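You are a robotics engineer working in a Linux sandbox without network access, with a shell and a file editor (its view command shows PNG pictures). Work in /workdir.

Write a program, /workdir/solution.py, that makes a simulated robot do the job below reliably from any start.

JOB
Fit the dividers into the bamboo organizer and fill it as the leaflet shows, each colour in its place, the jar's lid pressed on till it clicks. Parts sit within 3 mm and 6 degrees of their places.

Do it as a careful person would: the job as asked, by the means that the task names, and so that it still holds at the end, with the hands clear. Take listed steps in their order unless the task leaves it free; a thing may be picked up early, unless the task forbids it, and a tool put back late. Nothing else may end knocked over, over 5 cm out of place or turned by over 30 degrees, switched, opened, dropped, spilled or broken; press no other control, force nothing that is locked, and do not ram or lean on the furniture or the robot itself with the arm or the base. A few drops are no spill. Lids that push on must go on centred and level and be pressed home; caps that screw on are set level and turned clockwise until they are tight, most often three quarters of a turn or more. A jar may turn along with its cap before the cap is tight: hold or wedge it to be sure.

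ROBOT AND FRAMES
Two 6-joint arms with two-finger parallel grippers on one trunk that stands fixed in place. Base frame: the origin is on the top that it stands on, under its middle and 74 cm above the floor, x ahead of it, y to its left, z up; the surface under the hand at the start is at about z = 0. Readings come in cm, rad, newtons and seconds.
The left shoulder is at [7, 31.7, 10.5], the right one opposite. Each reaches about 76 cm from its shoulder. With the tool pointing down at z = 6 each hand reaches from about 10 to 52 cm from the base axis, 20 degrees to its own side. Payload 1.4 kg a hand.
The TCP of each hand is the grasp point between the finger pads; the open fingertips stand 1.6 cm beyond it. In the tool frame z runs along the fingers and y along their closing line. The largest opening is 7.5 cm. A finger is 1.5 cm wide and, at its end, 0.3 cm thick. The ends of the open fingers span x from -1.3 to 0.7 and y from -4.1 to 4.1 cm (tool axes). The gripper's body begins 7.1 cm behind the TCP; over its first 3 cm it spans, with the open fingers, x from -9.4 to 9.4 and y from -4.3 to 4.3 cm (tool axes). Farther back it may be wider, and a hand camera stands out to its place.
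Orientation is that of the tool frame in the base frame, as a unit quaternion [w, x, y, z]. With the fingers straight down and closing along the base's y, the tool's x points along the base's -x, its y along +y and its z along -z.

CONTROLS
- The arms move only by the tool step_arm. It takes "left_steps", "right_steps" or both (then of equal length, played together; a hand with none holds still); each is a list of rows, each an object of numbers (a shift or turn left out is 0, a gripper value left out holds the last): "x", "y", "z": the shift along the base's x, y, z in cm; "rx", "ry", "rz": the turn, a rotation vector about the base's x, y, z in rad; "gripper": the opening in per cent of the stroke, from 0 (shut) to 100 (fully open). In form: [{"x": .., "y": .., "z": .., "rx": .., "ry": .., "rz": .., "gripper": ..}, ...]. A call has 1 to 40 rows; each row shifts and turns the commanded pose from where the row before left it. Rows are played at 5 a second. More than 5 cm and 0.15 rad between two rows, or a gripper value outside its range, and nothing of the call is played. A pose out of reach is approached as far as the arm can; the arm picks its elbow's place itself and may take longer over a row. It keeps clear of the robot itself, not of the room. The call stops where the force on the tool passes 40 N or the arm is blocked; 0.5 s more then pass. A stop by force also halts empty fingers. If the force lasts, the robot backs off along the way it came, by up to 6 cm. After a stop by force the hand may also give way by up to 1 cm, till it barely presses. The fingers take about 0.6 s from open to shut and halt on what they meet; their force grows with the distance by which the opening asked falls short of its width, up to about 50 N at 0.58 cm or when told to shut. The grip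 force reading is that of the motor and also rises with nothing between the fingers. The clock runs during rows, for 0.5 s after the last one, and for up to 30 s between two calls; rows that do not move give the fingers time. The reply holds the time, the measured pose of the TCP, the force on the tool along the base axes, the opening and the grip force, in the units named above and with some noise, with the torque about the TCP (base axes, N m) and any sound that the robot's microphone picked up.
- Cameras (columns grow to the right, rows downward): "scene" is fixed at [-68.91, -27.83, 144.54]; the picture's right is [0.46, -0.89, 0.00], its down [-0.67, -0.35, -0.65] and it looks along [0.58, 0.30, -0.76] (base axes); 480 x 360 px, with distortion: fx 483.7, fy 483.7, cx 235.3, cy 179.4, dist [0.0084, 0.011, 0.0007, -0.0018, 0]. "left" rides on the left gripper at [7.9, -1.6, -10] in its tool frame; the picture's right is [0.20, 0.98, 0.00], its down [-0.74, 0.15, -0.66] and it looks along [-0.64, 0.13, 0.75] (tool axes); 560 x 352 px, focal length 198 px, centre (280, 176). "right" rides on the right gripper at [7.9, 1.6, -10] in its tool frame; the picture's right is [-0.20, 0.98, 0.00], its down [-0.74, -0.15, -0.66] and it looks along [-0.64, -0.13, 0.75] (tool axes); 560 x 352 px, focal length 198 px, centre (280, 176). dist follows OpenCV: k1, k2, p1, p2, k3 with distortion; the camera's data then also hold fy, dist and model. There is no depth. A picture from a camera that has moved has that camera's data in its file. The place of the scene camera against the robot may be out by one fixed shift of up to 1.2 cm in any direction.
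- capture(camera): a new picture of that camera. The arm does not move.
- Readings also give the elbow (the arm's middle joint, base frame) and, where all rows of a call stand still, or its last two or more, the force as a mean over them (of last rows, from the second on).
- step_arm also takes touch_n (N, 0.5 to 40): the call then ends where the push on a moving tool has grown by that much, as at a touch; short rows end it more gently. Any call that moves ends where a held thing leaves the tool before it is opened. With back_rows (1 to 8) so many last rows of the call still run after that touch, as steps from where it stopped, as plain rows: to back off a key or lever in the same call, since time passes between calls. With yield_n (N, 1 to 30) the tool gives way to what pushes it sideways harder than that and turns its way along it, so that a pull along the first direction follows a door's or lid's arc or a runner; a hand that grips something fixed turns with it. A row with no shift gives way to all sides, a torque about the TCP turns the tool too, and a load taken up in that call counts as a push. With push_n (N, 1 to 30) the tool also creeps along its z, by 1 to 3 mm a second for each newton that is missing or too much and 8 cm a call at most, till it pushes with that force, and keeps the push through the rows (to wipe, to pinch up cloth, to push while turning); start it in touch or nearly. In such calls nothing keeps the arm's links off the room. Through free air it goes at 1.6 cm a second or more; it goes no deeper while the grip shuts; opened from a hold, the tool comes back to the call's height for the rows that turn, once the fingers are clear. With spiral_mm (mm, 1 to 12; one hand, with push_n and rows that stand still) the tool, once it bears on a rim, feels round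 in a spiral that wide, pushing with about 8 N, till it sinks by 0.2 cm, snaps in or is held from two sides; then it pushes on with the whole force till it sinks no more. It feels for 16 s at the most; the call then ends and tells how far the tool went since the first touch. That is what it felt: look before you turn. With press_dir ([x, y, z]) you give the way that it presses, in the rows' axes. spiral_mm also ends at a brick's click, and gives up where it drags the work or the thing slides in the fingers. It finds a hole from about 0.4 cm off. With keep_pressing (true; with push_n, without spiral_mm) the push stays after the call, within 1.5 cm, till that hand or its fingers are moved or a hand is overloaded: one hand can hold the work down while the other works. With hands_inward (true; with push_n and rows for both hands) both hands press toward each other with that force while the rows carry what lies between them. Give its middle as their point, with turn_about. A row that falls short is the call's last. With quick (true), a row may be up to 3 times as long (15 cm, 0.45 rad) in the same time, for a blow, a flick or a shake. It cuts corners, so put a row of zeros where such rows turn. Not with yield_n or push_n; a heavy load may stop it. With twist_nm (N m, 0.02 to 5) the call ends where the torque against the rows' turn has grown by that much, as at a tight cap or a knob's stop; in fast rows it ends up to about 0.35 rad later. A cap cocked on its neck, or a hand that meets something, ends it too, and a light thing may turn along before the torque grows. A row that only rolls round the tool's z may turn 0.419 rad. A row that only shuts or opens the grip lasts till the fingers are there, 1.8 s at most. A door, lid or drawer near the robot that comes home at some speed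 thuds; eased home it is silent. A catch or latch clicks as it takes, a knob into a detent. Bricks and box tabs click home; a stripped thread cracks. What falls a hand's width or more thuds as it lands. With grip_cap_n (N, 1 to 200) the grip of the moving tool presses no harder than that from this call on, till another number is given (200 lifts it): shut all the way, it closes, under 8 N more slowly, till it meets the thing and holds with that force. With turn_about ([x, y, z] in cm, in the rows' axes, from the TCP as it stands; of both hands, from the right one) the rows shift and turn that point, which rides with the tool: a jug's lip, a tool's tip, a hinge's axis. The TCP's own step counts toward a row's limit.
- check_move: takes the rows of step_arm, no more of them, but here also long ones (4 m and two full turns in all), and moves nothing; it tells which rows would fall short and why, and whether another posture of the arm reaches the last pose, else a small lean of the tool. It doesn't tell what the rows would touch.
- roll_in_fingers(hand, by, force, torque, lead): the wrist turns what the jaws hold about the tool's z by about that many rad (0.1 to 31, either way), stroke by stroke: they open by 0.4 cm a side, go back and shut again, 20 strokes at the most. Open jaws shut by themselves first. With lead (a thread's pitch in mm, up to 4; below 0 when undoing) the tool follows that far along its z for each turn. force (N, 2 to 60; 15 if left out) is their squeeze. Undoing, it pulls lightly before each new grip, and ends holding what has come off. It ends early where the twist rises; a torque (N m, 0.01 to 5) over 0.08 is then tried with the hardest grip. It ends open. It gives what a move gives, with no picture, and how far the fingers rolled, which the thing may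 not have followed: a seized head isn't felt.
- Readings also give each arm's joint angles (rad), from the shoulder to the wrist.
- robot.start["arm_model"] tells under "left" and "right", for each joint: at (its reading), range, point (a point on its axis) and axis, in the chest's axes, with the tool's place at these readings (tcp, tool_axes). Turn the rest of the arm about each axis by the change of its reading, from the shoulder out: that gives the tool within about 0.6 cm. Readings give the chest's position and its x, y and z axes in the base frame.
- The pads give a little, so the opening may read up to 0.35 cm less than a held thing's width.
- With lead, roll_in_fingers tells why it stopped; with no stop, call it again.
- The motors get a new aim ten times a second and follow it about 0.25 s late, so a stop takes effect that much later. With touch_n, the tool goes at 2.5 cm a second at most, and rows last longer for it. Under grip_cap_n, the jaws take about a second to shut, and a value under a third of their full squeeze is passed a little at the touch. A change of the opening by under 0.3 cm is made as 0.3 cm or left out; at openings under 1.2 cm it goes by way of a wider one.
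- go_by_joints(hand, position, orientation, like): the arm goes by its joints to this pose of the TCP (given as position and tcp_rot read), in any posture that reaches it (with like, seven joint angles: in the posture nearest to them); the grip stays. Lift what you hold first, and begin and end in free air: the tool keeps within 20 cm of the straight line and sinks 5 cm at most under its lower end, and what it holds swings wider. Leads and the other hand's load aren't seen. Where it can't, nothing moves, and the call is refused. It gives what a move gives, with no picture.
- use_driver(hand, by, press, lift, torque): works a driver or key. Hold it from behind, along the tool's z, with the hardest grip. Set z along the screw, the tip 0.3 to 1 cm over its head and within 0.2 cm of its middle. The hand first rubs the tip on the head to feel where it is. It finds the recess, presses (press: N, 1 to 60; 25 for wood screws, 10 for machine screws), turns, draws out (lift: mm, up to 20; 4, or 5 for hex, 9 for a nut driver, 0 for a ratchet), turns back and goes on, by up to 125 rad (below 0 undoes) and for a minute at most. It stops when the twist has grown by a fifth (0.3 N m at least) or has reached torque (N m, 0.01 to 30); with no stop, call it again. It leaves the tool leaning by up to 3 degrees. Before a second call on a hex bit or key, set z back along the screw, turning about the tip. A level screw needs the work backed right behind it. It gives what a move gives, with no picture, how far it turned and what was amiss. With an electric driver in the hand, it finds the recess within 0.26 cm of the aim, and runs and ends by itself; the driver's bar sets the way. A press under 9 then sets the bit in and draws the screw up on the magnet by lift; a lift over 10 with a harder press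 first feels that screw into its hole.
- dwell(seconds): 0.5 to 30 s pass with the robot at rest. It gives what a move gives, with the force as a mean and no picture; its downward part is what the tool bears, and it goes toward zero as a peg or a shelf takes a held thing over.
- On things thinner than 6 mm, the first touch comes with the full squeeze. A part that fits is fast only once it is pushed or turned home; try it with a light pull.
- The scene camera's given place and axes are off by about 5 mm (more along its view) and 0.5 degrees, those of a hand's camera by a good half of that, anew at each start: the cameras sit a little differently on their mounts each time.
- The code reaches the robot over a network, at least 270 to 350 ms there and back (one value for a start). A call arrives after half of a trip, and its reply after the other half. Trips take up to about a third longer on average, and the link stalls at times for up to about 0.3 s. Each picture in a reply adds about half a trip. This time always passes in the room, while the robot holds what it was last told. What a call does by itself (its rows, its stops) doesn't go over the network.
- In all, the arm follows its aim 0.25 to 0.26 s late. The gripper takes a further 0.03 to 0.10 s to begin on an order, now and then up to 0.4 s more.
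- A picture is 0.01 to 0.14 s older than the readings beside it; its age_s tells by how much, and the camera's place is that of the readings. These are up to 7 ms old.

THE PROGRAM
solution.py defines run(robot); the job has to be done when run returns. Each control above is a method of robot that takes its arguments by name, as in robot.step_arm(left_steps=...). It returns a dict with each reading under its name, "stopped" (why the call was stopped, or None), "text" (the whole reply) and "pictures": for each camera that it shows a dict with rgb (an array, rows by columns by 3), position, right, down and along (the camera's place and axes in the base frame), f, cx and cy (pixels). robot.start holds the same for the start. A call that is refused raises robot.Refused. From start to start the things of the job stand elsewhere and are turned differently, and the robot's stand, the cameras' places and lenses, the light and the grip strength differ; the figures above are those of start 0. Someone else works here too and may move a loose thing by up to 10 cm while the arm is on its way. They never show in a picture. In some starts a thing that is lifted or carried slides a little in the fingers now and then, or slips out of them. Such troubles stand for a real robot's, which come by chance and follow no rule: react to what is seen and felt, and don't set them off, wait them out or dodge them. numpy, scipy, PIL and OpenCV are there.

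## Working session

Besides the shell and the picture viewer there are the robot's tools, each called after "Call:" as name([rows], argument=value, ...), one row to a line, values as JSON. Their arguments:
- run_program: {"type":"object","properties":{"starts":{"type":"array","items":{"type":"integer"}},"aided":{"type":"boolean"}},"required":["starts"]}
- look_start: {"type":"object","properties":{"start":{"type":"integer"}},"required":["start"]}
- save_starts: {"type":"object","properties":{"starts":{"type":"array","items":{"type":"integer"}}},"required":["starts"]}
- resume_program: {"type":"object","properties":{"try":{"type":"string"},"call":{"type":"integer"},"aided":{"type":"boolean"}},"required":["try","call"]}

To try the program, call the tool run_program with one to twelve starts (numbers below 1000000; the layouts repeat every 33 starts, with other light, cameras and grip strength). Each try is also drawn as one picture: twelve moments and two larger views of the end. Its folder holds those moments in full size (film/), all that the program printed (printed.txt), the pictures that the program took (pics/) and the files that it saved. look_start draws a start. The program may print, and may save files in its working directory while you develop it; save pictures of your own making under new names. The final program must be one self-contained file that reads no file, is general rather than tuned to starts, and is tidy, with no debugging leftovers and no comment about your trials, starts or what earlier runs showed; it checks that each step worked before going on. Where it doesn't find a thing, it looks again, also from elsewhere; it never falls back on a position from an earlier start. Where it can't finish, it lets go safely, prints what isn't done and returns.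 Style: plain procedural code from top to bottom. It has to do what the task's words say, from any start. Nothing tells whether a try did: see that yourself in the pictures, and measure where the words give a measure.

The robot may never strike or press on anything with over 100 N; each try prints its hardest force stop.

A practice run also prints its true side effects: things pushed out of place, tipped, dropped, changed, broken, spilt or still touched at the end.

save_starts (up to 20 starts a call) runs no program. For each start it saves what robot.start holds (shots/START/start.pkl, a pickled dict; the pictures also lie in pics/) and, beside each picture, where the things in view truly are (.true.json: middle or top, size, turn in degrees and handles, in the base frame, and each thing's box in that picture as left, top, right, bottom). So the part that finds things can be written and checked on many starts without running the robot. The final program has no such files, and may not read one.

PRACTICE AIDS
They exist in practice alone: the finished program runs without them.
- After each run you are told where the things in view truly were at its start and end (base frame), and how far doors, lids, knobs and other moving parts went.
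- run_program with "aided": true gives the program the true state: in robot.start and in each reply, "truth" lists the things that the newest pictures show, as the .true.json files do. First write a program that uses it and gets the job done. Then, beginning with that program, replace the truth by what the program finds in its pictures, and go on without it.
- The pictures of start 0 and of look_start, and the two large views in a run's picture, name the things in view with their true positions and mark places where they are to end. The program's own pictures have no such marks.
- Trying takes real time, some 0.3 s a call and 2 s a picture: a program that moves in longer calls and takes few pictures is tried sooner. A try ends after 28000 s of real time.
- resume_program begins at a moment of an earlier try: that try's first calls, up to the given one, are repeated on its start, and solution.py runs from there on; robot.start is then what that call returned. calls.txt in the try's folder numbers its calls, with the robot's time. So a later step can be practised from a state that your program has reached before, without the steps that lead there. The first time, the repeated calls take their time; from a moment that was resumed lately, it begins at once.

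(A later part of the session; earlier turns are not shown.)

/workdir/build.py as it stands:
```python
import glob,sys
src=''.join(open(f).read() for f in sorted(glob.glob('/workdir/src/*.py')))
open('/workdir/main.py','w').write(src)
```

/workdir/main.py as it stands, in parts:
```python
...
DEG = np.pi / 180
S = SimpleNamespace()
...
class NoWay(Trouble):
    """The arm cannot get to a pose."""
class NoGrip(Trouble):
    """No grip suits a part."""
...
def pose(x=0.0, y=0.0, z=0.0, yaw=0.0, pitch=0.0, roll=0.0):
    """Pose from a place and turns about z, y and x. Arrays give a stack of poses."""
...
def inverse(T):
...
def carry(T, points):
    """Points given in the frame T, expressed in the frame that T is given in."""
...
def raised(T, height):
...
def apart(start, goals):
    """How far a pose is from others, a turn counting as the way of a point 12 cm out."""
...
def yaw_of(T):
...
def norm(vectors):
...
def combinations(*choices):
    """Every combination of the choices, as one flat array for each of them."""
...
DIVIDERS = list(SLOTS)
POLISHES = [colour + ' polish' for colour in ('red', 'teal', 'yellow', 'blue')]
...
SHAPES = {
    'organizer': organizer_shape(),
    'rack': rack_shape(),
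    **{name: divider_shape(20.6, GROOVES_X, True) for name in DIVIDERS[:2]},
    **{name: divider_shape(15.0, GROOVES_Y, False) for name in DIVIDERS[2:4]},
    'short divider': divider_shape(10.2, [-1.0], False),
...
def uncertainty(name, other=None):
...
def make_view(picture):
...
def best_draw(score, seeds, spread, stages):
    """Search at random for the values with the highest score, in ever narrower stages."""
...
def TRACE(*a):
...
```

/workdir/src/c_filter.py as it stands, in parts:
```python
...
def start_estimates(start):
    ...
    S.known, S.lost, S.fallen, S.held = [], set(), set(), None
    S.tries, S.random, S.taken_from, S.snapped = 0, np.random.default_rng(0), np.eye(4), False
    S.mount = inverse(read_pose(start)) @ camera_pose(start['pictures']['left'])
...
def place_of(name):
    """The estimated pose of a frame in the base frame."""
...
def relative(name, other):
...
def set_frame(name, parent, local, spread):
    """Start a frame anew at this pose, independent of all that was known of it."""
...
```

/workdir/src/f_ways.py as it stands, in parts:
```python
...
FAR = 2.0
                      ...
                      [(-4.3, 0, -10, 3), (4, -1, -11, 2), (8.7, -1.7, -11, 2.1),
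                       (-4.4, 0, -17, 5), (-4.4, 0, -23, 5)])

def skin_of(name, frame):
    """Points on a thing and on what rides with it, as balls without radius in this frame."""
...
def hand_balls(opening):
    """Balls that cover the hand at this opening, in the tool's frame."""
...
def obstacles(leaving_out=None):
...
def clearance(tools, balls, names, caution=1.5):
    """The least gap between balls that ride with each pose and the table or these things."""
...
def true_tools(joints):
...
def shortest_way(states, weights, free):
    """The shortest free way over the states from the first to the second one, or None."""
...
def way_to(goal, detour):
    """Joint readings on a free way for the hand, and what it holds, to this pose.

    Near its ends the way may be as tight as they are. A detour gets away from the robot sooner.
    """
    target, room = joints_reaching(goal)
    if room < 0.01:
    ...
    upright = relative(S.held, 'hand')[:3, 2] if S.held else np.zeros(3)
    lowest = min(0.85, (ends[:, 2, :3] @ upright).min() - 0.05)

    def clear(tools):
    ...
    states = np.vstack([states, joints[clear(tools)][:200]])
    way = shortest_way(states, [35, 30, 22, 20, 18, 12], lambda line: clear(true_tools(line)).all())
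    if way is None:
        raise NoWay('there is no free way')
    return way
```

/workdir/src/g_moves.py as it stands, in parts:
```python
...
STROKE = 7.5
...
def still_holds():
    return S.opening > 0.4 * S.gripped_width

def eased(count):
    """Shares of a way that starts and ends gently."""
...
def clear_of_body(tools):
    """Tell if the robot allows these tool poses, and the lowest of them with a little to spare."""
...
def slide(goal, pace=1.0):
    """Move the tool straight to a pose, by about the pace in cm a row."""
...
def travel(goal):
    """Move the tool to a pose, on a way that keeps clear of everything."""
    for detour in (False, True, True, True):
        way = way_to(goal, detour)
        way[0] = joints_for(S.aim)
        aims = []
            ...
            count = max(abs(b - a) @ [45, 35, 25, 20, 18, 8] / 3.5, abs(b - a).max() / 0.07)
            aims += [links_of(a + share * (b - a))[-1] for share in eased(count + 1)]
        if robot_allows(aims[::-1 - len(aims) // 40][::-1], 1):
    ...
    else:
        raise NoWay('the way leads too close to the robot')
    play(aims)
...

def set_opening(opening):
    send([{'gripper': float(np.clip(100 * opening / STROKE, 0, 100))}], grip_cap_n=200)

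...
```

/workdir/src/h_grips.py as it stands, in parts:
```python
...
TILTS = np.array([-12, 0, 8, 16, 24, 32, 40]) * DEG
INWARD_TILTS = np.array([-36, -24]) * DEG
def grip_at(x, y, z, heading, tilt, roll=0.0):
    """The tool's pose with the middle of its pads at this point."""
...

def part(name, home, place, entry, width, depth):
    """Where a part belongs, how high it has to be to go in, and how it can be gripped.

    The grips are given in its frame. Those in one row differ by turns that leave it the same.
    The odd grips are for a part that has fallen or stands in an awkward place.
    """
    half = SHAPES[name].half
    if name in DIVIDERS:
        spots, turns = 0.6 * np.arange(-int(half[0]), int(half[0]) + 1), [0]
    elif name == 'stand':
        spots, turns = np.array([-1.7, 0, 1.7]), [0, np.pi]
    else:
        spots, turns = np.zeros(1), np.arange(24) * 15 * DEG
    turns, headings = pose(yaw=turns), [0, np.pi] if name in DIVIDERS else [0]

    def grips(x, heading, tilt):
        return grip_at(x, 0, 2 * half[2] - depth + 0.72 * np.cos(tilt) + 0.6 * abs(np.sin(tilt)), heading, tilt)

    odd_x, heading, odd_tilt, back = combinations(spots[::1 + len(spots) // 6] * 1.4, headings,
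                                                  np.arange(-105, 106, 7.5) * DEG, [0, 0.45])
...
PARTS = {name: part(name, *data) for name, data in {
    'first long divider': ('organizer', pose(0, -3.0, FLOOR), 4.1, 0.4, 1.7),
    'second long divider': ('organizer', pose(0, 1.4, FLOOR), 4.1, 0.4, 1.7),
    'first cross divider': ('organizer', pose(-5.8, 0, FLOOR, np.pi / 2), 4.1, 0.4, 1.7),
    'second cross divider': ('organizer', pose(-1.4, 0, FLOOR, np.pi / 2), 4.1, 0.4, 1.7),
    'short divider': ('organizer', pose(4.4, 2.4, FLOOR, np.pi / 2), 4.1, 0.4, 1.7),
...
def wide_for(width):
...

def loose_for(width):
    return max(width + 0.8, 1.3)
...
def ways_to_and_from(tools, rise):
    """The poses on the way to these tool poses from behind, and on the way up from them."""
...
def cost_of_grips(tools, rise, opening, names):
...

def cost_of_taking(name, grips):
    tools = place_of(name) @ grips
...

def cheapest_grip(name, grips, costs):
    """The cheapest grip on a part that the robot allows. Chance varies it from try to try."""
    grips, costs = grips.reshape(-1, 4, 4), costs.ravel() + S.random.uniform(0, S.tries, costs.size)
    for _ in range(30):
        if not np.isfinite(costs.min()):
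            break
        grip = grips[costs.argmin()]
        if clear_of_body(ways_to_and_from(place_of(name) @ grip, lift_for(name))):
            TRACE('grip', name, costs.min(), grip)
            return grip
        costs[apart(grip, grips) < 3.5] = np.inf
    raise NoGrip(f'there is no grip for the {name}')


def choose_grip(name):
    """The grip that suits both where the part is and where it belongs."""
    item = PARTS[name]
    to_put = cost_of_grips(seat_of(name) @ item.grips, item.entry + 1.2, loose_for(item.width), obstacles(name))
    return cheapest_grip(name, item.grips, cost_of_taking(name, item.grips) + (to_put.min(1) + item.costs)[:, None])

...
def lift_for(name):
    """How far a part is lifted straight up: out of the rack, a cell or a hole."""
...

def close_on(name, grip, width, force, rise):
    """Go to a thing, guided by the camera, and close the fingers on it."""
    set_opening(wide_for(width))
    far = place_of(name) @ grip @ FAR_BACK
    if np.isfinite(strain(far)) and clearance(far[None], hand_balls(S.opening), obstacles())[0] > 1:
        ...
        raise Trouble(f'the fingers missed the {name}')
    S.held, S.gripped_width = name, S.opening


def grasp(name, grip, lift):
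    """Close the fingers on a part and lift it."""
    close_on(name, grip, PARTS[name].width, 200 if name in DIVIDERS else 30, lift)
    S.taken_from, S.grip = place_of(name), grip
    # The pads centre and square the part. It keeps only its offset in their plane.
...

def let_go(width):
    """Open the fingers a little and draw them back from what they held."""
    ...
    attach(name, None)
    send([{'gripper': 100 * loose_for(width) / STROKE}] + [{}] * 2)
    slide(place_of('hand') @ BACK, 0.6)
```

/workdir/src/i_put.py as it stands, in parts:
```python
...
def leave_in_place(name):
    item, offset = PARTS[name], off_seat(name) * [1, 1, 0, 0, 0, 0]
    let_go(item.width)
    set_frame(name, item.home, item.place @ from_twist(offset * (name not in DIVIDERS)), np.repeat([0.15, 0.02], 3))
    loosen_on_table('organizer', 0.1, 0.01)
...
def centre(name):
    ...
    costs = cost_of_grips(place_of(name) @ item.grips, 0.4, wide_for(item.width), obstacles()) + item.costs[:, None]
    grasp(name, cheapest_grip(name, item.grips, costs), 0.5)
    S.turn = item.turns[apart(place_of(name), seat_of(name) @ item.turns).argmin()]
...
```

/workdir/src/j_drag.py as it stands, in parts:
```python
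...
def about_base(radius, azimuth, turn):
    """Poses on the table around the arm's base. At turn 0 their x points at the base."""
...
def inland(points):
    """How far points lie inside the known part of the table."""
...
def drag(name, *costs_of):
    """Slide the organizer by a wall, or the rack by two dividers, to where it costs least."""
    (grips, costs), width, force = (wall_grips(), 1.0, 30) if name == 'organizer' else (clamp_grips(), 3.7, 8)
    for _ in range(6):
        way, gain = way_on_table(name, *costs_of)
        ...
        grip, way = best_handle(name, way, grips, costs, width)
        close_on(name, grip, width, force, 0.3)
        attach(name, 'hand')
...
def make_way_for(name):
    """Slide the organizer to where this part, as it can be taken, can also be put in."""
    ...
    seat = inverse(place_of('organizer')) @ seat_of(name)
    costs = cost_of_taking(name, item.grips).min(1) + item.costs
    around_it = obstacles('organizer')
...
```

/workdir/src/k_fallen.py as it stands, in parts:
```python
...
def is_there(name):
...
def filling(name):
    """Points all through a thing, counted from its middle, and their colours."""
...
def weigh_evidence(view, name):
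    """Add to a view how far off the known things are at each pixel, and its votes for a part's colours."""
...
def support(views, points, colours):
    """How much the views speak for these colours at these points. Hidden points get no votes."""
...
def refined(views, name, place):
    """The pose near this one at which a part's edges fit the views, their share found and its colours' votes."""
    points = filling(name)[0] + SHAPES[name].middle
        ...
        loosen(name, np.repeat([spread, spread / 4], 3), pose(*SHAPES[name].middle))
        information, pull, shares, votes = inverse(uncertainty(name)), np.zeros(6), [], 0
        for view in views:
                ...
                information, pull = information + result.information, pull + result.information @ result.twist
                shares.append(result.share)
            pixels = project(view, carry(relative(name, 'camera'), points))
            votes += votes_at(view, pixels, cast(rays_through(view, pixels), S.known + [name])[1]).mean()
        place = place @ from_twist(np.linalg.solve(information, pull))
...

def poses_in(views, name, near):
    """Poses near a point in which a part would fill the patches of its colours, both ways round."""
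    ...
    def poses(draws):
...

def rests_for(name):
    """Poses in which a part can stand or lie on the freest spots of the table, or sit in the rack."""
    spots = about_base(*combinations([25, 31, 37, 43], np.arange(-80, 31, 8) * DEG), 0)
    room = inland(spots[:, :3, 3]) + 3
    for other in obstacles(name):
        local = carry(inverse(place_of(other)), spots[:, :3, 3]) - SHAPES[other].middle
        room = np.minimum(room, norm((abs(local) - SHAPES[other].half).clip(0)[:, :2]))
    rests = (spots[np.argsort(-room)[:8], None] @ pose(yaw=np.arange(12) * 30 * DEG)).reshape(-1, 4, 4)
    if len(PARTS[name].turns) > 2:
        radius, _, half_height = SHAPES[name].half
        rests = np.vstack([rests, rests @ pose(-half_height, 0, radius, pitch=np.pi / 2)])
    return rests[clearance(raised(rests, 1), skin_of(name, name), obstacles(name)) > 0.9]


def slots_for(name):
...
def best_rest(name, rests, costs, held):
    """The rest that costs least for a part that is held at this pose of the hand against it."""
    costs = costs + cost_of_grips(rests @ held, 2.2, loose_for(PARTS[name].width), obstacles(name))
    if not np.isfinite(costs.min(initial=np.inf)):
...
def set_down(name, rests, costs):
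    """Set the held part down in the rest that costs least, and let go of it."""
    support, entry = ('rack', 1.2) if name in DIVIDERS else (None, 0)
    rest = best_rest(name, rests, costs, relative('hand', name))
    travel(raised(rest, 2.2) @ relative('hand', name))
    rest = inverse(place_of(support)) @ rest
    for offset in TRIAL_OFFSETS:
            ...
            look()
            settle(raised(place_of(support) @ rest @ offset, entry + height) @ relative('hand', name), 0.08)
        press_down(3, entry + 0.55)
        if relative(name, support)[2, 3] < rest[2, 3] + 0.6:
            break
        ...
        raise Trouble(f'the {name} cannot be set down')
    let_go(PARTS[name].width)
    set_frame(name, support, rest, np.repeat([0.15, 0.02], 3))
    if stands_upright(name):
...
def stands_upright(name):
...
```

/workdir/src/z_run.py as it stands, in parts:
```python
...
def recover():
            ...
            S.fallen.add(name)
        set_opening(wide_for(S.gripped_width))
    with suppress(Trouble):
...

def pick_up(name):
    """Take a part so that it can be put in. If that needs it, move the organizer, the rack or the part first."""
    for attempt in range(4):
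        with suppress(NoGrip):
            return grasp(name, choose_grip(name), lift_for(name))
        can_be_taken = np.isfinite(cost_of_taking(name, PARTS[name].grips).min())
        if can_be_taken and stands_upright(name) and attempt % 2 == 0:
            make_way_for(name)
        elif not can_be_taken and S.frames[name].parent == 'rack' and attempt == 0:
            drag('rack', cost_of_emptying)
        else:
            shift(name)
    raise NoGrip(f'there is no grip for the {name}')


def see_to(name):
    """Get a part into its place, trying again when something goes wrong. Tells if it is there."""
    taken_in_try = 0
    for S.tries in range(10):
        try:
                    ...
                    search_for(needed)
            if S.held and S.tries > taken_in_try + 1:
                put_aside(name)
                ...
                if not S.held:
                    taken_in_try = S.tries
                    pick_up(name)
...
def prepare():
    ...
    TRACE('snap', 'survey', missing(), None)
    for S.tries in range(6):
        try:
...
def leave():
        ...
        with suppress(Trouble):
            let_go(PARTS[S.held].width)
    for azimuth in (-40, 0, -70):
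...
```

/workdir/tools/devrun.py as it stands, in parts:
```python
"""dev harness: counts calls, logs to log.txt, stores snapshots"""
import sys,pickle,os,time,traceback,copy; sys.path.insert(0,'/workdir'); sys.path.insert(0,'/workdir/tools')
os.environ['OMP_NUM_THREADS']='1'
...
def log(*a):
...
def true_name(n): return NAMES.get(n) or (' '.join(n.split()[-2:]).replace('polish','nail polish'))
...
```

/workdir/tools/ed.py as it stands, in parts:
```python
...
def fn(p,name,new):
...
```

```bash
cd /workdir; export OMP_NUM_THREADS=1; cp -r src /tmp/src_028; cat > /tmp/e.py <<'E'
import sys; sys.path.insert(0,'/workdir/tools')
from ed import *
sub('f_ways.py','(-4.4, 0, -17, 5), (-4.4, 0, -23, 5)])','(-4.4, 0, -17, 5), (-4.4, 0, -23, 5), (-8.6, -2.9, -6.8, 1.5), (-8.6, 2.9, -6.8, 1.5)])')
sub('f_ways.py','lowest = min(0.85, (ends[:, 2, :3] @ upright).min() - 0.05)','lowest = (ends[:, 2, :3] @ upright).min() - (0.15 if detour else 0.02)')
sub('f_ways.py','''    Near its ends the way may be as tight as they are. A detour gets away from the robot sooner.
''','''    Near its ends the way may be as tight as they are. A detour gets away from the robot sooner
    and may lean the held part farther.
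''')
sub('f_ways.py','''    """Joint readings on a free way for the hand, and what it holds, to this pose.''','''    """Joint readings on a free way for the hand, and what it holds, to this pose, or None.''')
sub('f_ways.py','''    way = shortest_way(states, [35, 30, 22, 20, 18, 12], lambda line: clear(true_tools(line)).all())
    if way is None:
        raise NoWay('there is no free way')
    return way
''','''    return shortest_way(states, [35, 30, 22, 20, 18, 12], lambda line: clear(true_tools(line)).all())
''')
sub('g_moves.py','''    for detour in (False, True, True, True):
        way = way_to(goal, detour)
''','''    for detour in (False, False, True, True, True):
        way = way_to(goal, detour)
        if way is None:
            continue
''')
sub('g_moves.py','for share in eased(count + 1)]','for share in eased((1.5 if S.held else 1) * count + 1)]')
sub('g_moves.py',"raise NoWay('the way leads too close to the robot')","raise NoWay('there is no free way')")
fn('h_grips.py','part','''
def part(name, home, place, entry, width, depth):
    """Where a part belongs, how high it has to be to go in, and how it can be gripped.

    The grips are given in its frame. Those in one row differ by turns that leave it the same.
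    """
    half = SHAPES[name].half
    if name in DIVIDERS:
        spots, turns, headings, tilts = 0.6 * np.arange(-int(half[0]), int(half[0]) + 1), [0], [0, np.pi], TILTS
    elif name == 'stand':
        spots, turns, headings, tilts = [-1.7, 0, 1.7], [0, np.pi], [0], TILTS
    else:
        spots, turns, headings, tilts = [0], np.arange(24) * 15 * DEG, [0], np.r_[INWARD_TILTS, TILTS]
    x, heading, tilt = combinations(spots, headings, tilts)
    grips = grip_at(x, 0, 2 * half[2] - depth + 0.72 * np.cos(tilt) + 0.6 * abs(np.sin(tilt)), heading, tilt)
    return SimpleNamespace(home=home, place=place, entry=entry, width=width, turns=pose(yaw=turns),
                           grips=pose(yaw=turns) @ grips[:, None],
                           costs=0.9 * abs(x) + np.square((tilt - 12 * DEG) / (20 * DEG)))
''')
fn('h_grips.py','cost_of_taking','''
def cost_of_taking(name, grips, opening):
    tools = place_of(name) @ grips
    costs = cost_of_grips(tools, lift_for(name), opening, obstacles())
    usable = np.isfinite(costs)
    if usable.any():
        costs[usable] += 2 * (FAR - clearance(raised(tools[usable], -0.3), hand_balls(opening), ['body zone']))
    return costs


def cost_of_usual_grips(name):
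    return cost_of_taking(name, PARTS[name].grips, wide_for(PARTS[name].width)) + PARTS[name].costs[:, None]
''')
fn('h_grips.py','cheapest_grip','''
def cheapest_grip(name, grips, costs):
    """The row and column of the cheapest grip on a part that the robot allows. Grips tried before cost more."""
    tools = place_of(name) @ grips
    costs = costs + sum(5 * (apart(tool, tools) < 2.5) for tool in S.tried)
    for _ in range(30):
        if not np.isfinite(costs.min()):
            break
        best = np.unravel_index(costs.argmin(), costs.shape)
        if clear_of_body(ways_to_and_from(tools[best], lift_for(name))):
            TRACE('grip', name, costs.min(), grips[best])
            S.tried.append(tools[best])
            return best
        costs[apart(tools[best], tools) < 3.5] = np.inf
    raise NoGrip(f'there is no grip for the {name}')
''')
sub('h_grips.py','''    return cheapest_grip(name, item.grips, cost_of_taking(name, item.grips) + (to_put.min(1) + item.costs)[:, None])''','''    return item.grips[cheapest_grip(name, item.grips, cost_of_usual_grips(name) + to_put.min(1)[:, None])]''')
sub('h_grips.py','''def close_on(name, grip, width, force, rise):
    """Go to a thing, guided by the camera, and close the fingers on it."""
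    set_opening(wide_for(width))
''','''def close_on(name, grip, width, opening, force, rise):
    """Go to a thing, guided by the camera, and close the fingers on it."""
    set_opening(opening)
''')
sub('h_grips.py','''        set_opening(wide_for(width))
        slide(''','''        set_opening(opening)
        slide(''')
sub('h_grips.py','''def grasp(name, grip, lift):
    """Close the fingers on a part and lift it."""
    close_on(name, grip, PARTS[name].width, 200 if name in DIVIDERS else 30, lift)
''','''def grasp(name, grip, lift, width=None):
    """Close the fingers on a part and lift it. For an odd grip, which has its own width, they open less."""
    opening = narrow_for(width) if width else wide_for(PARTS[name].width)
    close_on(name, grip, width or PARTS[name].width, opening, 200 if name in DIVIDERS else 30, lift)
''')
sub('h_grips.py','''def loose_for(width):''','''def narrow_for(width):
    return width + 1.2


def loose_for(width):''')
sub('h_grips.py','S.held, S.gripped_width = name, S.opening','S.held, S.width = name, width')
sub('h_grips.py','def let_go(width):','def let_go():')
sub('h_grips.py','100 * loose_for(width) / STROKE','100 * loose_for(S.width) / STROKE')
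sub('g_moves.py','return S.opening > 0.4 * S.gripped_width','return S.opening > 0.32 * S.width')
sub('i_put.py','    let_go(item.width)\n','    let_go()\n')
sub('i_put.py','grasp(name, cheapest_grip(name, item.grips, costs), 0.5)','grasp(name, item.grips[cheapest_grip(name, item.grips, costs)], 0.5)')
sub('j_drag.py','close_on(name, grip, width, force, 0.3)','close_on(name, grip, width, wide_for(width), force, 0.3)')
sub('j_drag.py','let_go(width)','let_go()')
sub('j_drag.py','costs = cost_of_taking(name, item.grips).min(1) + item.costs','costs = cost_of_usual_grips(name).min(1)')
sub('c_filter.py','S.tries, S.random, S.taken_from, S.snapped = 0, ','S.tried, S.random, S.taken_from, S.snapped = [], ')
sub('z_run.py','wide_for(S.gripped_width)','wide_for(S.width)')
sub('z_run.py','let_go(PARTS[S.held].width)','let_go()')
sub('z_run.py','''    taken_in_try = 0
    for S.tries in range(10):''','''    taken_in_try, S.tried = 0, []
    for tries in range(10):''')
sub('z_run.py','S.held and S.tries >','S.held and tries >')
sub('z_run.py','taken_in_try = S.tries','taken_in_try = tries')
sub('z_run.py','for S.tries in range(6)','for _ in range(6)')
fn('z_run.py','pick_up','''
def pick_up(name):
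    """Take a part so that it can be put in. If that needs it, first move the part or what is in the way."""
    for attempt in range(7):
        if stands_upright(name) or name in DIVIDERS:
            with suppress(NoGrip):
                return grasp(name, choose_grip(name), lift_for(name))
        can_be_taken = np.isfinite(cost_of_usual_grips(name).min())
        if can_be_taken and stands_upright(name) and attempt % 2 == 0:
            make_way_for(name)
        elif not can_be_taken and S.frames[name].parent == 'rack' and attempt == 0:
            drag('rack', cost_of_emptying)
        else:
            try:
                shift(name)
            except NoGrip:
                clear_round(name)
    raise NoGrip(f'there is no grip for the {name}')
''')
# ---- fallen parts
fn('k_fallen.py','poses_in','''
def ways_to_rest(name):
    """Poses in which a part rests on the table with its middle over the origin: upright first, upside down last."""
    quarters = [(0, 0), (1, 0), (2, 0)] if len(PARTS[name].turns) > 2 else [(0, 0), (0, 1), (0, -1), (0, 2)]
    if name == 'stand':
        quarters[1:1] = [(1, 0), (-1, 0)]
    turns = pose(0, 0, 0, 0, *np.pi / 2 * np.array(quarters).T)
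    return pose(z=abs(turns[:, 2, :3]) @ SHAPES[name].half) @ turns @ pose(*-SHAPES[name].middle)


def poses_in(views, name, near):
    """Poses near a point in which a part would fill the patches of its colours: resting on the table, or anyhow."""
    (points, colours), middle = filling(name), SHAPES[name].middle
    size = SHAPES[name].half.max() / 2 + 0.5

    def best_of(poses, seed, spread, count):
        stages = [(width, int(count * share)) for width, share in ((0.8, 5), (0.35, 3), (0.2, 2), (0.1, 1), (0.04, 1))]
        best, _ = best_draw(lambda draws: support(views, carry(poses(draws), points + middle), colours).mean(-1),
                            [seed], spread, stages)
        return poses(best[None])[0]

    def anyhow(draws):
        places = pose(*draws[:, :3].T)
        places[:, :3, :3] = Rotation.from_rotvec(draws[:, 3:]).as_matrix()
        return places @ pose(*-middle)

    places = [best_of(lambda draws: pose(*draws[:, :2].T, 0, draws[:, 2]) @ way, [*near[:2], 0], [size, size, 2], 250)
              for way in ways_to_rest(name)]
    places += list(best_of(anyhow, [*near, 0, 0, 0], np.repeat([size, 1.6], 3), 1000) @
                   pose(*middle, roll=[0, np.pi]) @ pose(*-middle))
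    if name in DIVIDERS or name == 'stand':
        return places + [place @ pose(yaw=np.pi) for place in places if name in DIVIDERS] + [
            place @ pose(*middle, pitch=np.pi) @ pose(*-middle) for place in places if abs(place[2, 2]) < 0.7]
    axes = np.array(places)[:, :3, 2]
    return list(pose(*np.array(places)[:, :3, 3].T, np.arctan2(axes[:, 1], axes[:, 0]), np.arccos(axes[:, 2].clip(-1, 1))))
''')
fn('k_fallen.py','rests_for','''
def rests_for(name):
    """Poses in which a part can stand or lie on the freest spots of the table."""
    radius, azimuth = combinations([20, 25, 30, 36, 42], np.arange(-88, 41, 4) * DEG)
    spots = about_base(radius, azimuth, 0)
    room = inland(spots[:, :3, 3]) + 3
    for other in obstacles(name):
        local = carry(inverse(place_of(other)), spots[:, :3, 3]) - SHAPES[other].middle
        room = np.minimum(room, norm((abs(local) - SHAPES[other].half).clip(0)[:, :2]))
    spots = spots.reshape(5, -1, 4, 4)[range(5), room.reshape(5, -1).argmax(1)]
    ways = ways_to_rest(name)[:1 if name in DIVIDERS else -1]
    rests = (spots[:, None, None] @ pose(yaw=np.arange(12) * 30 * DEG)[:, None] @ ways).reshape(-1, 4, 4)
    return rests[clearance(raised(rests, 1), skin_of(name, name), obstacles(name)) > 0.9]
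''')
sub('k_fallen.py','loose_for(PARTS[name].width), obstacles(name))','loose_for(S.width), obstacles(name))')
sub('k_fallen.py','let_go(PARTS[name].width)','let_go()')
sub('k_fallen.py','''    support, entry = (''','''    base, entry = (''')
sub('k_fallen.py','inverse(place_of(support)) @ rest','inverse(place_of(base)) @ rest')
sub('k_fallen.py','place_of(support) @ rest @ offset','place_of(base) @ rest @ offset')
sub('k_fallen.py','relative(name, support)','relative(name, base)')
sub('k_fallen.py','set_frame(name, support, rest','set_frame(name, base, rest')
fn('k_fallen.py','shift','''
def odd_grips(name):
    """Grips on a part from all sides, in sets: its width there, the grips and their costs."""
    model, width = SHAPES[name], PARTS[name].width
    if name in DIVIDERS:
        holds = [(width, pose(np.linspace(-0.8, 0.8, 7) * model.half[0], 0, 3.0), 180)]
    elif name == 'stand':
        holds = [(width, pose([-4.2, 0, 4.2, -4.2, 0, 4.2], 0, [1, 1, 1, 4.4, 4.4, 4.4]), 180),
                 (5.4, pose([-4.6, -1.7, 1.7, 4.6], 0, 2.7, roll=np.pi / 2), 180)]
    elif name in POLISHES:
        holds = [(width, pose(z=[5.9]), 105), (3.3, pose(z=[1.9]), 180)]
    else:
        holds = [(width, pose(z=[0.7] if name == 'lid' else [5.3, 3.5, 1.7]), 180)]
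    for width, spots, swing in holds:
        spot, heading, tilt, back = combinations(range(len(spots)), [0, np.pi], np.arange(-swing, swing + 1, 10) * DEG,
                                                 [0, 0.45])
        grips = spots[spot] @ grip_at(0, 0, 0, heading, tilt) @ pose(z=-back)
        fits = carry(inverse(grips), model.corners)[..., 2].min(1) > -6.3
        yield width, grips[fits], (0.5 * norm(spots[spot, :3, 3] - model.middle) + 3 * back)[fits]


def shift(name, away_from=None):
    """Take a part as it lies and set it down upright, or else in a way from which that can be done."""
    turns, sets = PARTS[name].turns, list(odd_grips(name))
    rests = slots_for(name) if name in DIVIDERS else rests_for(name)
    reaching = np.hstack([costs + cost_of_grips(rests[:, None] @ grips, 2.2, narrow_for(width), obstacles(name))
                          for width, grips, costs in sets])
    to_go = np.where(rests[:, 2, 2] > 0.9, 0.05 * apart(place_of(name), rests), np.inf)
    for _ in range(3):
        to_go = np.minimum(to_go, (reaching + (reaching + to_go[:, None]).min(0, initial=np.inf)).min(1) + 8)
    if away_from:
        to_go[norm(rests[:, :2, 3] - place_of(away_from)[:2, 3]) < 15] = np.inf
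    taking = np.vstack([cost_of_taking(name, turns @ grips[:, None], narrow_for(width)) for width, grips, _ in sets])
    grips = turns @ np.vstack([grips for _, grips, _ in sets])[:, None]
    row, turn = cheapest_grip(name, grips, taking + (reaching + to_go[:, None]).min(0, initial=np.inf)[:, None])
    grasp(name, grips[row, turn], lift_for(name), [width for width, some, _ in sets for _ in some][row])
    set_down(name, rests @ inverse(turns[turn]), to_go)


def clear_round(name):
    """Move the nearest loose part away from one that cannot be gripped."""
    middle = carry(place_of(name), SHAPES[name].middle)[0]
    gaps = {other: norm(place_of(other)[:3, 3] - middle) for other in PARTS
            if other != name and is_there(other) and S.frames[other].parent is None}
    for other in sorted(gaps, key=gaps.get):
        with suppress(NoGrip):
            if gaps[other] < 14:
                return shift(other, name)
    raise NoGrip(f'there is no grip for the {name}')
''')
E
python3 /tmp/e.py; python3 build.py; cat > tools/x_loc.py <<'E'
"""offline test of poses_in/refined on logged locate calls"""
from see import *
from devrun import true_name
import re
M.TRACE=lambda *a:None
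for run in sys.argv[1:]:
    L=open(f'/workdir/runs/{run}/log.txt').read().split('\n'); looks=sorted(int(f[-8:-4]) for f in glob.glob(f'/workdir/runs/{run}/look_*'))
    for i,l in enumerate(L):
        m=re.match(r'\s*(\d+) located (.*?) \[',l)
        if not m: continue
        c,name=int(m[1]),m[2]; near=np.array(re.search(r'\[(.*?)\]',[k for k in L[:i] if 'sighting' in k][-1])[1].split(),float)
        cs=[k for k in looks if k<=c][-3:]; ps=[load(run,k) for k in cs]; tr=sum((p[1] for p in ps[::-1]),[])
        S.known=[k for k in S.known if k!=name]; views=[weigh_evidence(make_view(p[0]),name) for p in ps]; t0=time.time()
        found=[refined(views,name,p) for p in poses_in(views,name,near)]; k=np.argmax([f[1]+f[2] for f in found]); P=found[k][0]
        t=[t for t in tr if t['name']==true_name(name)][0]
        print(run[4:],c,name,'err',carry(P,SHAPES[name].middle)[0]-t['centre'],'tilt %.0f/%.0f'%(np.arccos(P[2,2])/DEG,t['tilt']),'yaw %.0f/%.0f'%(yaw_of(P)/DEG,t['yaw']),k,np.array(found[k][1:]),'next %.2f'%sorted(f[1]+f[2] for f in found)[-2],'%.0fs'%(time.time()-t0),flush=True)
E
cd tools; (python3 x_loc.py 028_start0 028_start3 > /tmp/l1.txt 2>&1 &); python3 x_loc.py 028_start7 028_start11 > /tmp/l2.txt 2>&1; sleep 30; cat /tmp/l1.txt /tmp/l2.txt | sed 's/  */ /g'
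```

```text
start0 102 red polish err [ 0.17 0.19 -0.19] tilt 1/0 yaw 1/-121 0 [0.96 0.56] next 1.50 1s
start0 215 teal polish err [ 0.07 0.29 -0.22] tilt 89/90 yaw -68/-106 1 [0.92 0.43] next 1.35 1s
start0 379 stand err [-0.43 0.22 -1.11] tilt 144/0 yaw 94/-95 6 [0.69 0.42] next 1.08 4s
start0 421 stand err [-3.11 9.04 -0.45] tilt 79/90 yaw -27/45 3 [ 0.29 -0.01] next 0.23 3s
start0 433 stand err [0.16 0.48 1.74] tilt 134/90 yaw -141/45 6 [0.6 0.42] next 0.98 3s
start0 445 stand err [ 1.27 -0.68 1.32] tilt 2/90 yaw -138/45 0 [0.74 0.28] next 1.01 3s
start0 457 stand err [ 0.13 0.39 -0.05] tilt 91/90 yaw 46/45 4 [0.96 0.28] next 1.16 3s
start0 472 stand err [0.08 0.41 0.03] tilt 90/90 yaw 46/45 10 [0.94 0.17] next 0.98 3s
start0 484 stand err [ 0.54 -0.03 1.12] tilt 131/90 yaw -135/45 6 [0.68 0.47] next 1.08 3s
start0 499 stand err [ 1.09 -0.65 1.83] tilt 84/90 yaw -152/45 4 [0.72 0.24] next 0.91 3s
start0 526 stand err [ 0.21 -0.25 2.06] tilt 102/90 yaw 41/45 3 [0.74 0.41] next 1.13 3s
start0 538 stand err [ 0.5 -0.11 2.45] tilt 94/90 yaw 34/45 3 [0.74 0.34] next 1.03 3s
start0 582 jar err [ 0.08 0.27 -0.13] tilt 179/180 yaw -135/64 2 [0.99 0.95] next 1.95 1s
start3 254 teal polish err [-0.19 0. 0.03] tilt 89/90 yaw 73/-125 1 [0.95 0.77] next 1.71 1s
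start3 310 stand err [-0.02 -0.05 0.09] tilt 89/90 yaw 69/69 10 [0.99 0.15] next 1.14 3s
start3 322 stand err [ 0. -0.02 0.12] tilt 91/90 yaw 70/69 4 [0.95 0.09] next 1.01 4s
start3 334 stand err [ 0.06 -0.04 0.01] tilt 91/90 yaw 70/69 4 [ 0.95 -0.07] next 0.87 3s
start7 88 red polish err [ 0.02 -0.2 -0.19] tilt 89/90 yaw -71/80 3 [0.99 0.67] next 1.64 1s
start7 259 teal polish err [-0.18 -0.34 -0.04] tilt 1/0 yaw 175/-153 3 [0.98 0.83] next 1.81 1s
start7 342 stand err [-0.11 -0.07 -0.04] tilt 89/90 yaw 12/-169 10 [0.95 0.49] next 1.33 3s
start7 354 stand err [-0.13 -0.08 -0.04] tilt 90/90 yaw -168/-169 10 [0.98 0.47] next 1.44 3s
start7 366 stand err [-0.11 -0.06 -0.04] tilt 90/90 yaw 12/-169 3 [0.99 0.6 ] next 1.58 4s
start7 422 jar err [-0.07 -0.26 -0.06] tilt 1/0 yaw -1/-151 0 [0.99 0.73] next 1.71 1s
start11 97 red polish err [0.21 0.32 0.14] tilt 78/90 yaw -170/124 3 [0.83 0.25] next 1.03 1s
start11 258 stand err [-0.54 -0.14 0.09] tilt 174/90 yaw -23/157 5 [0.87 0.34] next 1.21 3s
start11 317 jar err [ 0.07 -0.18 0.11] tilt 92/90 yaw -158/-142 1 [0.98 0.98] next 1.95 1s
```

```bash
cd /workdir; export OMP_NUM_THREADS=1; cat > /tmp/e.py <<'E'
import sys; sys.path.insert(0,'/workdir/tools')
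from ed import *
sub('k_fallen.py','''information, pull, shares, votes = inverse(uncertainty(name)), np.zeros(6), [], 0''','''information, pull, shares, votes = inverse(uncertainty(name)), np.zeros(6), [], 0''')
sub('k_fallen.py','''                shares.append(result.share)
''','''                shares.append(result.share)
                votes += result.creases * (name == 'stand')
''')
sub('k_fallen.py','''their share found and its colours' votes."""''','''their share found and further votes for it."""''')
E
python3 /tmp/e.py; python3 build.py; cat > tools/x_shift.py <<'E'
"""offline: plan recovery from a logged state with a fake robot"""
import fake
from fake import *
from see import load
def tr(k,name,a,b):
    if k=='grip': print('   grip',name,'%.1f'%a,b[:3,3],'tool tilt %.0f'%tilt(place_of(name)@b),pol(place_of(name)@b),'part z %.2f'%place_of(name)[2,2],flush=True)
M.TRACE=tr
for a in sys.argv[1:]:
    run,c,name=a.split(':'); load(run,int(c)); S.tried=[]; S.held=None; print(a); t0=time.time()
    S.robot=Fake(dict(left_position=S.reading[:3,3],left_tcp_rot=np.roll(Rotation.from_matrix(S.reading[:3,:3]).as_quat(),1))); S.aim=S.reading
    try: pick_up(name); print('  ok %.0fs'%(time.time()-t0))
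    except Trouble as e: print('  ',repr(e),'%.0fs'%(time.time()-t0))
E
cd tools; (python3 x_loc.py 028_start0 028_start3 028_start7 028_start11 | grep stand > /tmp/l1.txt 2>&1 &); python3 x_shift.py '028_start3:260:teal polish' '028_start3:406:jar' '028_start11:103:red polish' '028_start0:588:jar' '028_start7:372:stand' 2>&1 | sed 's/  */ /g' | cut -c1-150; sleep 20;  sed 's/  */ /g' /tmp/l1.txt | cut -d' ' -f1-2,5-12
```

```text
028_start3:260:teal polish
 grip teal polish 19.8 [-1.08 -0.29 2.2 ] tool tilt 8 r26 az-38 h6 part z 0.02
 grip teal polish 5.8 [-0.61 -0.16 6.22] tool tilt -35 r24 az-7 h115 part z 0.00
 grip teal polish 1.4 [-0.32 -0.32 6.67] tool tilt 32 r25 az-11 h-31 part z 1.00
 ok 3s
028_start3:406:jar
 grip orange lipstick 1.8 [0.29 0.17 4.12] tool tilt 20 r29 az-47 h8 part z 1.00
 grip teal polish 17.9 [-1.15 0. 2. ] tool tilt -1 r27 az-39 h4 part z 0.02
 grip purple lipstick 2.0 [-0.32 -0.09 4.12] tool tilt 20 r31 az-63 h-0 part z 1.00
 grip blue polish 2.9 [-0.07 0.27 6.55] tool tilt 15 r25 az-59 h7 part z 1.00
 grip jar 22.8 [-0.95 0. 1.04] tool tilt 31 r34 az-48 h22 part z 0.01
 grip jar 8.3 [-0.82 0. 4.32] tool tilt 40 r30 az-58 h92 part z 0.00
 grip jar 1.7 [-0.14 -0.25 6.11] tool tilt 16 r42 az-4 h0 part z 1.00
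 ok 45s
028_start11:103:red polish
 grip red polish 17.4 [-1.11 0.3 2. ] tool tilt -2 r27 az-14 h50 part z 0.04
 grip red polish 5.7 [-0.61 0.16 6.22] tool tilt -35 r24 az33 h115 part z 0.00
 grip red polish 0.5 [-0.2 -0.2 6.7] tool tilt 16 r30 az24 h0 part z 1.00
 ok 4s
028_start0:588:jar
 grip jar 19.3 [ 0.26 -0.26 2.9 ] tool tilt -40 r38 az-53 h-100 part z -1.00
 grip jar 11.5 [ 0.49 -0.49 3.4 ] tool tilt 0 r25 az28 h-60 part z 0.00
 grip jar 4.1 [ 0.42 -0.42 3.87] tool tilt -40 r25 az29 h89 part z 0.00
 grip jar 1.0 [0.28 0.07 6.11] tool tilt 16 r25 az28 h0 part z 1.00
 ok 19s
028_start7:372:stand
 grip stand 17.3 [2.14 0.56 2.7 ] tool tilt 30 r41 az-39 h51 part z -0.01
 grip stand 3.1 [0.47 0. 4.93] tool tilt 40 r28 az22 h32 part z 0.00
 grip stand 2.9 [ 0.2 -0. 5.88] tool tilt 8 r30 az24 h-60 part z 1.00
 ok 83s
start0 379 [-0.4 0.16 -1.07] tilt 144/0 yaw -87/-95 13
start0 421 [-3.11 9.04 -0.45] tilt 79/90 yaw -27/45 3
start0 433 [0.16 0.48 1.74] tilt 134/90 yaw -141/45 6
start0 445 [ 1.27 -0.68 1.32] tilt 2/90 yaw -138/45
start0 457 [ 0.13 0.39 -0.05] tilt 91/90 yaw 46/45
start0 472 [0.08 0.41 0.03] tilt 90/90 yaw 46/45 10
start0 484 [ 0.54 -0.03 1.12] tilt 131/90 yaw -135/45
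start0 499 [0.39 0.57 3.07] tilt 165/90 yaw -147/45 5
start0 526 [ 0.48 -0.39 0.81] tilt 99/90 yaw 41/45
start0 538 [ 0.5 -0.11 2.45] tilt 94/90 yaw 34/45
start3 310 [-0.02 -0.05 0.09] tilt 89/90 yaw 69/69 10
start3 322 [-0.03 0. 0.15] tilt 89/90 yaw 70/69 3
start3 334 [ 0.04 -0.02 0.03] tilt 89/90 yaw 70/69
start3 346 [-0.06 -0.09 0.09] tilt 89/90 yaw 69/69 10
start7 342 [-0.11 -0.07 -0.04] tilt 89/90 yaw 12/-169 10
start7 354 [-0.11 -0.08 -0.03] tilt 89/90 yaw 12/-169 3
start7 366 [-0.11 -0.06 -0.04] tilt 90/90 yaw 12/-169 3
start11 258 [0.07 0.01 0.09] tilt 90/90 yaw -23/157 10
```

Call:
run_program(starts=[0,7,11,3], aided=true)

```text
start 0: the program ran to its end; ended at 1726 s after 1057 calls; force stops 0; side effects: none; picture: runs/029_start0/film.png
truly, at the start (base frame, cm): bamboo organizer middle [37.6, 23.8, 2.3], turned -140.0 degrees; long divider middle [54.5, 43.6, 2.5], turned -116.0 degrees; long divider middle [51.4, 45.1, 2.5], turned -116.0 degrees; cross divider middle [48.4, 46.6, 2.5], turned -116.0 degrees; cross divider middle [45.3, 48.2, 2.5], turned -116.0 degrees; short divider middle [42.3, 49.7, 2.5], turned -116.0 degrees; red nail polish middle [23.8, 16.1, 4.0], turned -125.0 degrees; teal nail polish middle [16.8, 20.5, 4.0], turned -149.0 degrees; yellow nail polish middle [16.3, 12.1, 4.0], turned -99.0 degrees; blue nail polish middle [5.7, 14.2, 4.0], turned -109.0 degrees; lipstick stand middle [34.3, -2.1, 2.7], turned -130.0 degrees; pink lipstick middle [30.7, 9.7, 3.6], turned -105.0 degrees; orange lipstick middle [33.2, 4.3, 3.6], turned -163.0 degrees; purple lipstick middle [24.0, 9.4, 3.6], turned -108.0 degrees; cotton swab jar middle [14.4, -2.9, 3.5], turned -101.0 degrees; jar lid middle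 [25.6, -10.8, 0.7], turned -157.0 degrees
truly, at the end (base frame, cm): bamboo organizer middle [35.7, 26.1, 2.3], turned 163.0 degrees; long divider middle [54.5, 43.6, 2.5], turned -116.0 degrees; long divider middle [51.4, 45.1, 2.5], turned -116.0 degrees; cross divider middle [48.4, 46.6, 2.5], turned -116.0 degrees; cross divider middle [45.3, 48.2, 2.5], turned -116.0 degrees; short divider middle [42.3, 49.7, 2.5], turned -116.0 degrees; red nail polish middle [44.8, 28.6, 4.5], turned 114.0 degrees; teal nail polish middle [40.6, 29.9, 4.5], turned 144.0 degrees; yellow nail polish middle [16.3, 12.1, 4.0], turned -99.0 degrees; blue nail polish middle [5.7, 14.2, 4.0], turned -109.0 degrees; lipstick stand middle [33.0, 32.6, 3.2], turned -17.0 degrees; pink lipstick middle [36.2, 31.7, 6.9], turned -62.0 degrees; orange lipstick middle [32.9, 32.7, 6.9], turned -151.0 degrees; purple lipstick middle [24.0, 9.4, 3.6], turned -108.0 degrees; cotton swab jar middle [27.3, 24.4, 4.0], turned 39.0 degrees; jar lid middle [27.3, 24.4, 7.4], turned -152.0 degrees

start 7: the program ran to its end; ended at 1002 s after 593 calls; force stops 0; side effects: none; picture: runs/029_start7/film.png
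truly, at the start (base frame, cm): bamboo organizer middle [37.3, 25.1, 2.3], turned -144.0 degrees; long divider middle [59.5, 42.5, 2.5], turned -140.0 degrees; long divider middle [57.3, 45.1, 2.5], turned -140.0 degrees; cross divider middle [55.1, 47.7, 2.5], turned -140.0 degrees; cross divider middle [52.9, 50.3, 2.5], turned -140.0 degrees; short divider middle [50.7, 52.9, 2.5], turned -140.0 degrees; red nail polish middle [19.3, 20.3, 4.0], turned -110.0 degrees; teal nail polish middle [19.9, 11.9, 4.0], turned -154.0 degrees; yellow nail polish middle [15.1, 6.4, 4.0], turned -155.0 degrees; blue nail polish middle [11.7, -7.1, 4.0], turned -107.0 degrees; lipstick stand middle [34.2, 1.2, 2.7], turned -138.0 degrees; pink lipstick middle [30.1, 10.7, 3.6], turned -143.0 degrees; orange lipstick middle [16.1, 15.1, 3.6], turned -140.0 degrees; purple lipstick middle [19.0, 1.4, 3.6], turned -113.0 degrees; cotton swab jar middle [26.6, 3.3, 3.5], turned -127.0 degrees; jar lid middle [23.5, -7.0, 0.7], turned -116.0 degrees
truly, at the end (base frame, cm): bamboo organizer middle [37.2, 25.1, 2.3], turned 159.0 degrees; long divider middle [59.5, 42.5, 2.5], turned -140.0 degrees; long divider middle [57.3, 45.1, 2.5], turned -140.0 degrees; cross divider middle [55.1, 47.7, 2.5], turned -140.0 degrees; cross divider middle [52.9, 50.3, 2.5], turned -140.0 degrees; short divider middle [50.7, 52.9, 2.5], turned -140.0 degrees; red nail polish middle [46.4, 27.1, 4.5], turned -69.0 degrees; teal nail polish middle [42.2, 28.7, 4.5], turned -156.0 degrees; yellow nail polish middle [15.1, 6.4, 4.0], turned -155.0 degrees; blue nail polish middle [11.7, -7.1, 4.0], turned -107.0 degrees; lipstick stand middle [40.9, 2.9, 1.8], turned -140.0 degrees; pink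 lipstick middle [23.9, 39.4, 3.6], turned -30.0 degrees; orange lipstick middle [16.1, 15.1, 3.6], turned -140.0 degrees; purple lipstick middle [19.0, 1.4, 3.6], turned -113.0 degrees; cotton swab jar middle [28.9, 23.7, 4.0], turned 53.0 degrees; jar lid middle [28.9, 23.7, 7.4], turned -108.0 degrees

start 11: the program ran to its end; ended at 1962 s after 1346 calls; force stops 1, the hardest at 42 N; side effects: none; picture: runs/029_start11/film.png
truly, at the start (base frame, cm): bamboo organizer middle [40.4, 22.6, 2.3], turned -150.0 degrees; long divider middle [54.3, 42.1, 2.5], turned -162.0 degrees; long divider middle [53.2, 45.4, 2.5], turned -162.0 degrees; cross divider middle [52.1, 48.6, 2.5], turned -162.0 degrees; cross divider middle [51.1, 51.8, 2.5], turned -162.0 degrees; short divider middle [50.0, 55.0, 2.5], turned -162.0 degrees; red nail polish middle [24.6, 28.6, 4.0], turned -106.0 degrees; teal nail polish middle [12.2, 20.3, 4.0], turned -124.0 degrees; yellow nail polish middle [19.0, 14.3, 4.0], turned -120.0 degrees; blue nail polish middle [9.5, 9.2, 4.0], turned -108.0 degrees; lipstick stand middle [29.9, 2.4, 2.7], turned -142.0 degrees; pink lipstick middle [25.7, 12.9, 3.6], turned -119.0 degrees; orange lipstick middle [22.0, 8.8, 3.6], turned -134.0 degrees; purple lipstick middle [26.8, 6.4, 3.6], turned -139.0 degrees; cotton swab jar middle [14.9, -1.8, 3.5], turned -134.0 degrees; jar lid middle [35.5, -4.4, 0.7], turned -111.0 degrees
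truly, at the end (base frame, cm): bamboo organizer middle [37.7, 23.3, 2.3], turned 159.0 degrees; long divider middle [54.3, 42.1, 2.5], turned -162.0 degrees; long divider middle [53.2, 45.4, 2.5], turned -162.0 degrees; cross divider middle [52.1, 48.6, 2.5], turned -162.0 degrees; cross divider middle [51.1, 51.8, 2.5], turned -162.0 degrees; short divider middle [50.0, 55.0, 2.5], turned -162.0 degrees; red nail polish middle [46.7, 25.2, 4.5], turned 113.0 degrees; teal nail polish middle [42.8, 26.9, 4.5], turned -131.0 degrees; yellow nail polish middle [19.0, 14.3, 4.0], turned -120.0 degrees; blue nail polish middle [9.5, 9.2, 4.0], turned -108.0 degrees; lipstick stand middle [35.2, 29.5, 3.2], turned 156.0 degrees; pink lipstick middle [38.3, 28.0, 6.9], turned -118.0 degrees; orange lipstick middle [35.1, 29.4, 6.9], turned 32.0 degrees; purple lipstick middle [26.7, 6.5, 3.6], turned -140.0 degrees; cotton swab jar middle [29.5, 21.8, 4.0], turned -28.0 degrees; jar lid middle [25.0, 24.4, 2.6], turned -120.0 degrees

start 3: the program ran to its end; ended at 2053 s after 1330 calls; force stops 1, the hardest at 43 N; side effects: none; picture: runs/029_start3/film.png
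truly, at the start (base frame, cm): bamboo organizer middle [49.1, 4.0, 2.3], turned 175.0 degrees; long divider middle [75.1, 8.8, 2.5], turned 158.0 degrees; long divider middle [76.4, 12.0, 2.5], turned 158.0 degrees; cross divider middle [77.6, 15.1, 2.5], turned 158.0 degrees; cross divider middle [78.9, 18.3, 2.5], turned 158.0 degrees; short divider middle [80.1, 21.4, 2.5], turned 158.0 degrees; red nail polish middle [38.7, 20.6, 4.0], turned 166.0 degrees; teal nail polish middle [29.8, 13.6, 4.0], turned 172.0 degrees; yellow nail polish middle [20.6, 14.2, 4.0], turned 153.0 degrees; blue nail polish middle [19.0, 8.7, 4.0], turned -179.0 degrees; lipstick stand middle [29.7, -2.5, 2.7], turned 160.0 degrees; pink lipstick middle [34.0, 4.3, 3.6], turned 173.0 degrees; orange lipstick middle [26.5, 8.8, 3.6], turned -178.0 degrees; purple lipstick middle [20.5, 1.8, 3.6], turned -179.0 degrees; cotton swab jar middle [14.3, 2.3, 3.5], turned -169.0 degrees; jar lid middle [22.4, -13.1, 0.7], turned -179.0 degrees
truly, at the end (base frame, cm): bamboo organizer middle [45.7, 7.5, 2.3], turned 114.0 degrees; long divider middle [61.0, 17.1, 2.5], turned 175.0 degrees; long divider middle [61.2, 20.5, 2.5], turned 175.0 degrees; cross divider middle [61.5, 23.8, 2.5], turned 175.0 degrees; cross divider middle [61.9, 27.4, 2.5], turned 175.0 degrees; short divider middle [62.2, 30.7, 2.5], turned 175.0 degrees; red nail polish middle [53.5, 2.3, 4.5], turned -177.0 degrees; teal nail polish middle [51.7, 6.4, 4.5], turned 171.0 degrees; yellow nail polish middle [20.6, 14.2, 4.0], turned 153.0 degrees; blue nail polish middle [19.0, 8.7, 4.0], turned -179.0 degrees; lipstick stand middle [48.1, 13.5, 3.2], turned 113.0 degrees; pink lipstick middle [49.3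, 10.4, 6.9], turned -55.0 degrees; orange lipstick middle [48.1, 13.6, 6.9], turned -126.0 degrees; purple lipstick middle [20.5, 1.8, 3.6], turned -179.0 degrees; cotton swab jar middle [39.3, 12.0, 4.0], turned -66.0 degrees; jar lid middle [38.7, 12.0, 8.2], turned -122.0 degrees
```

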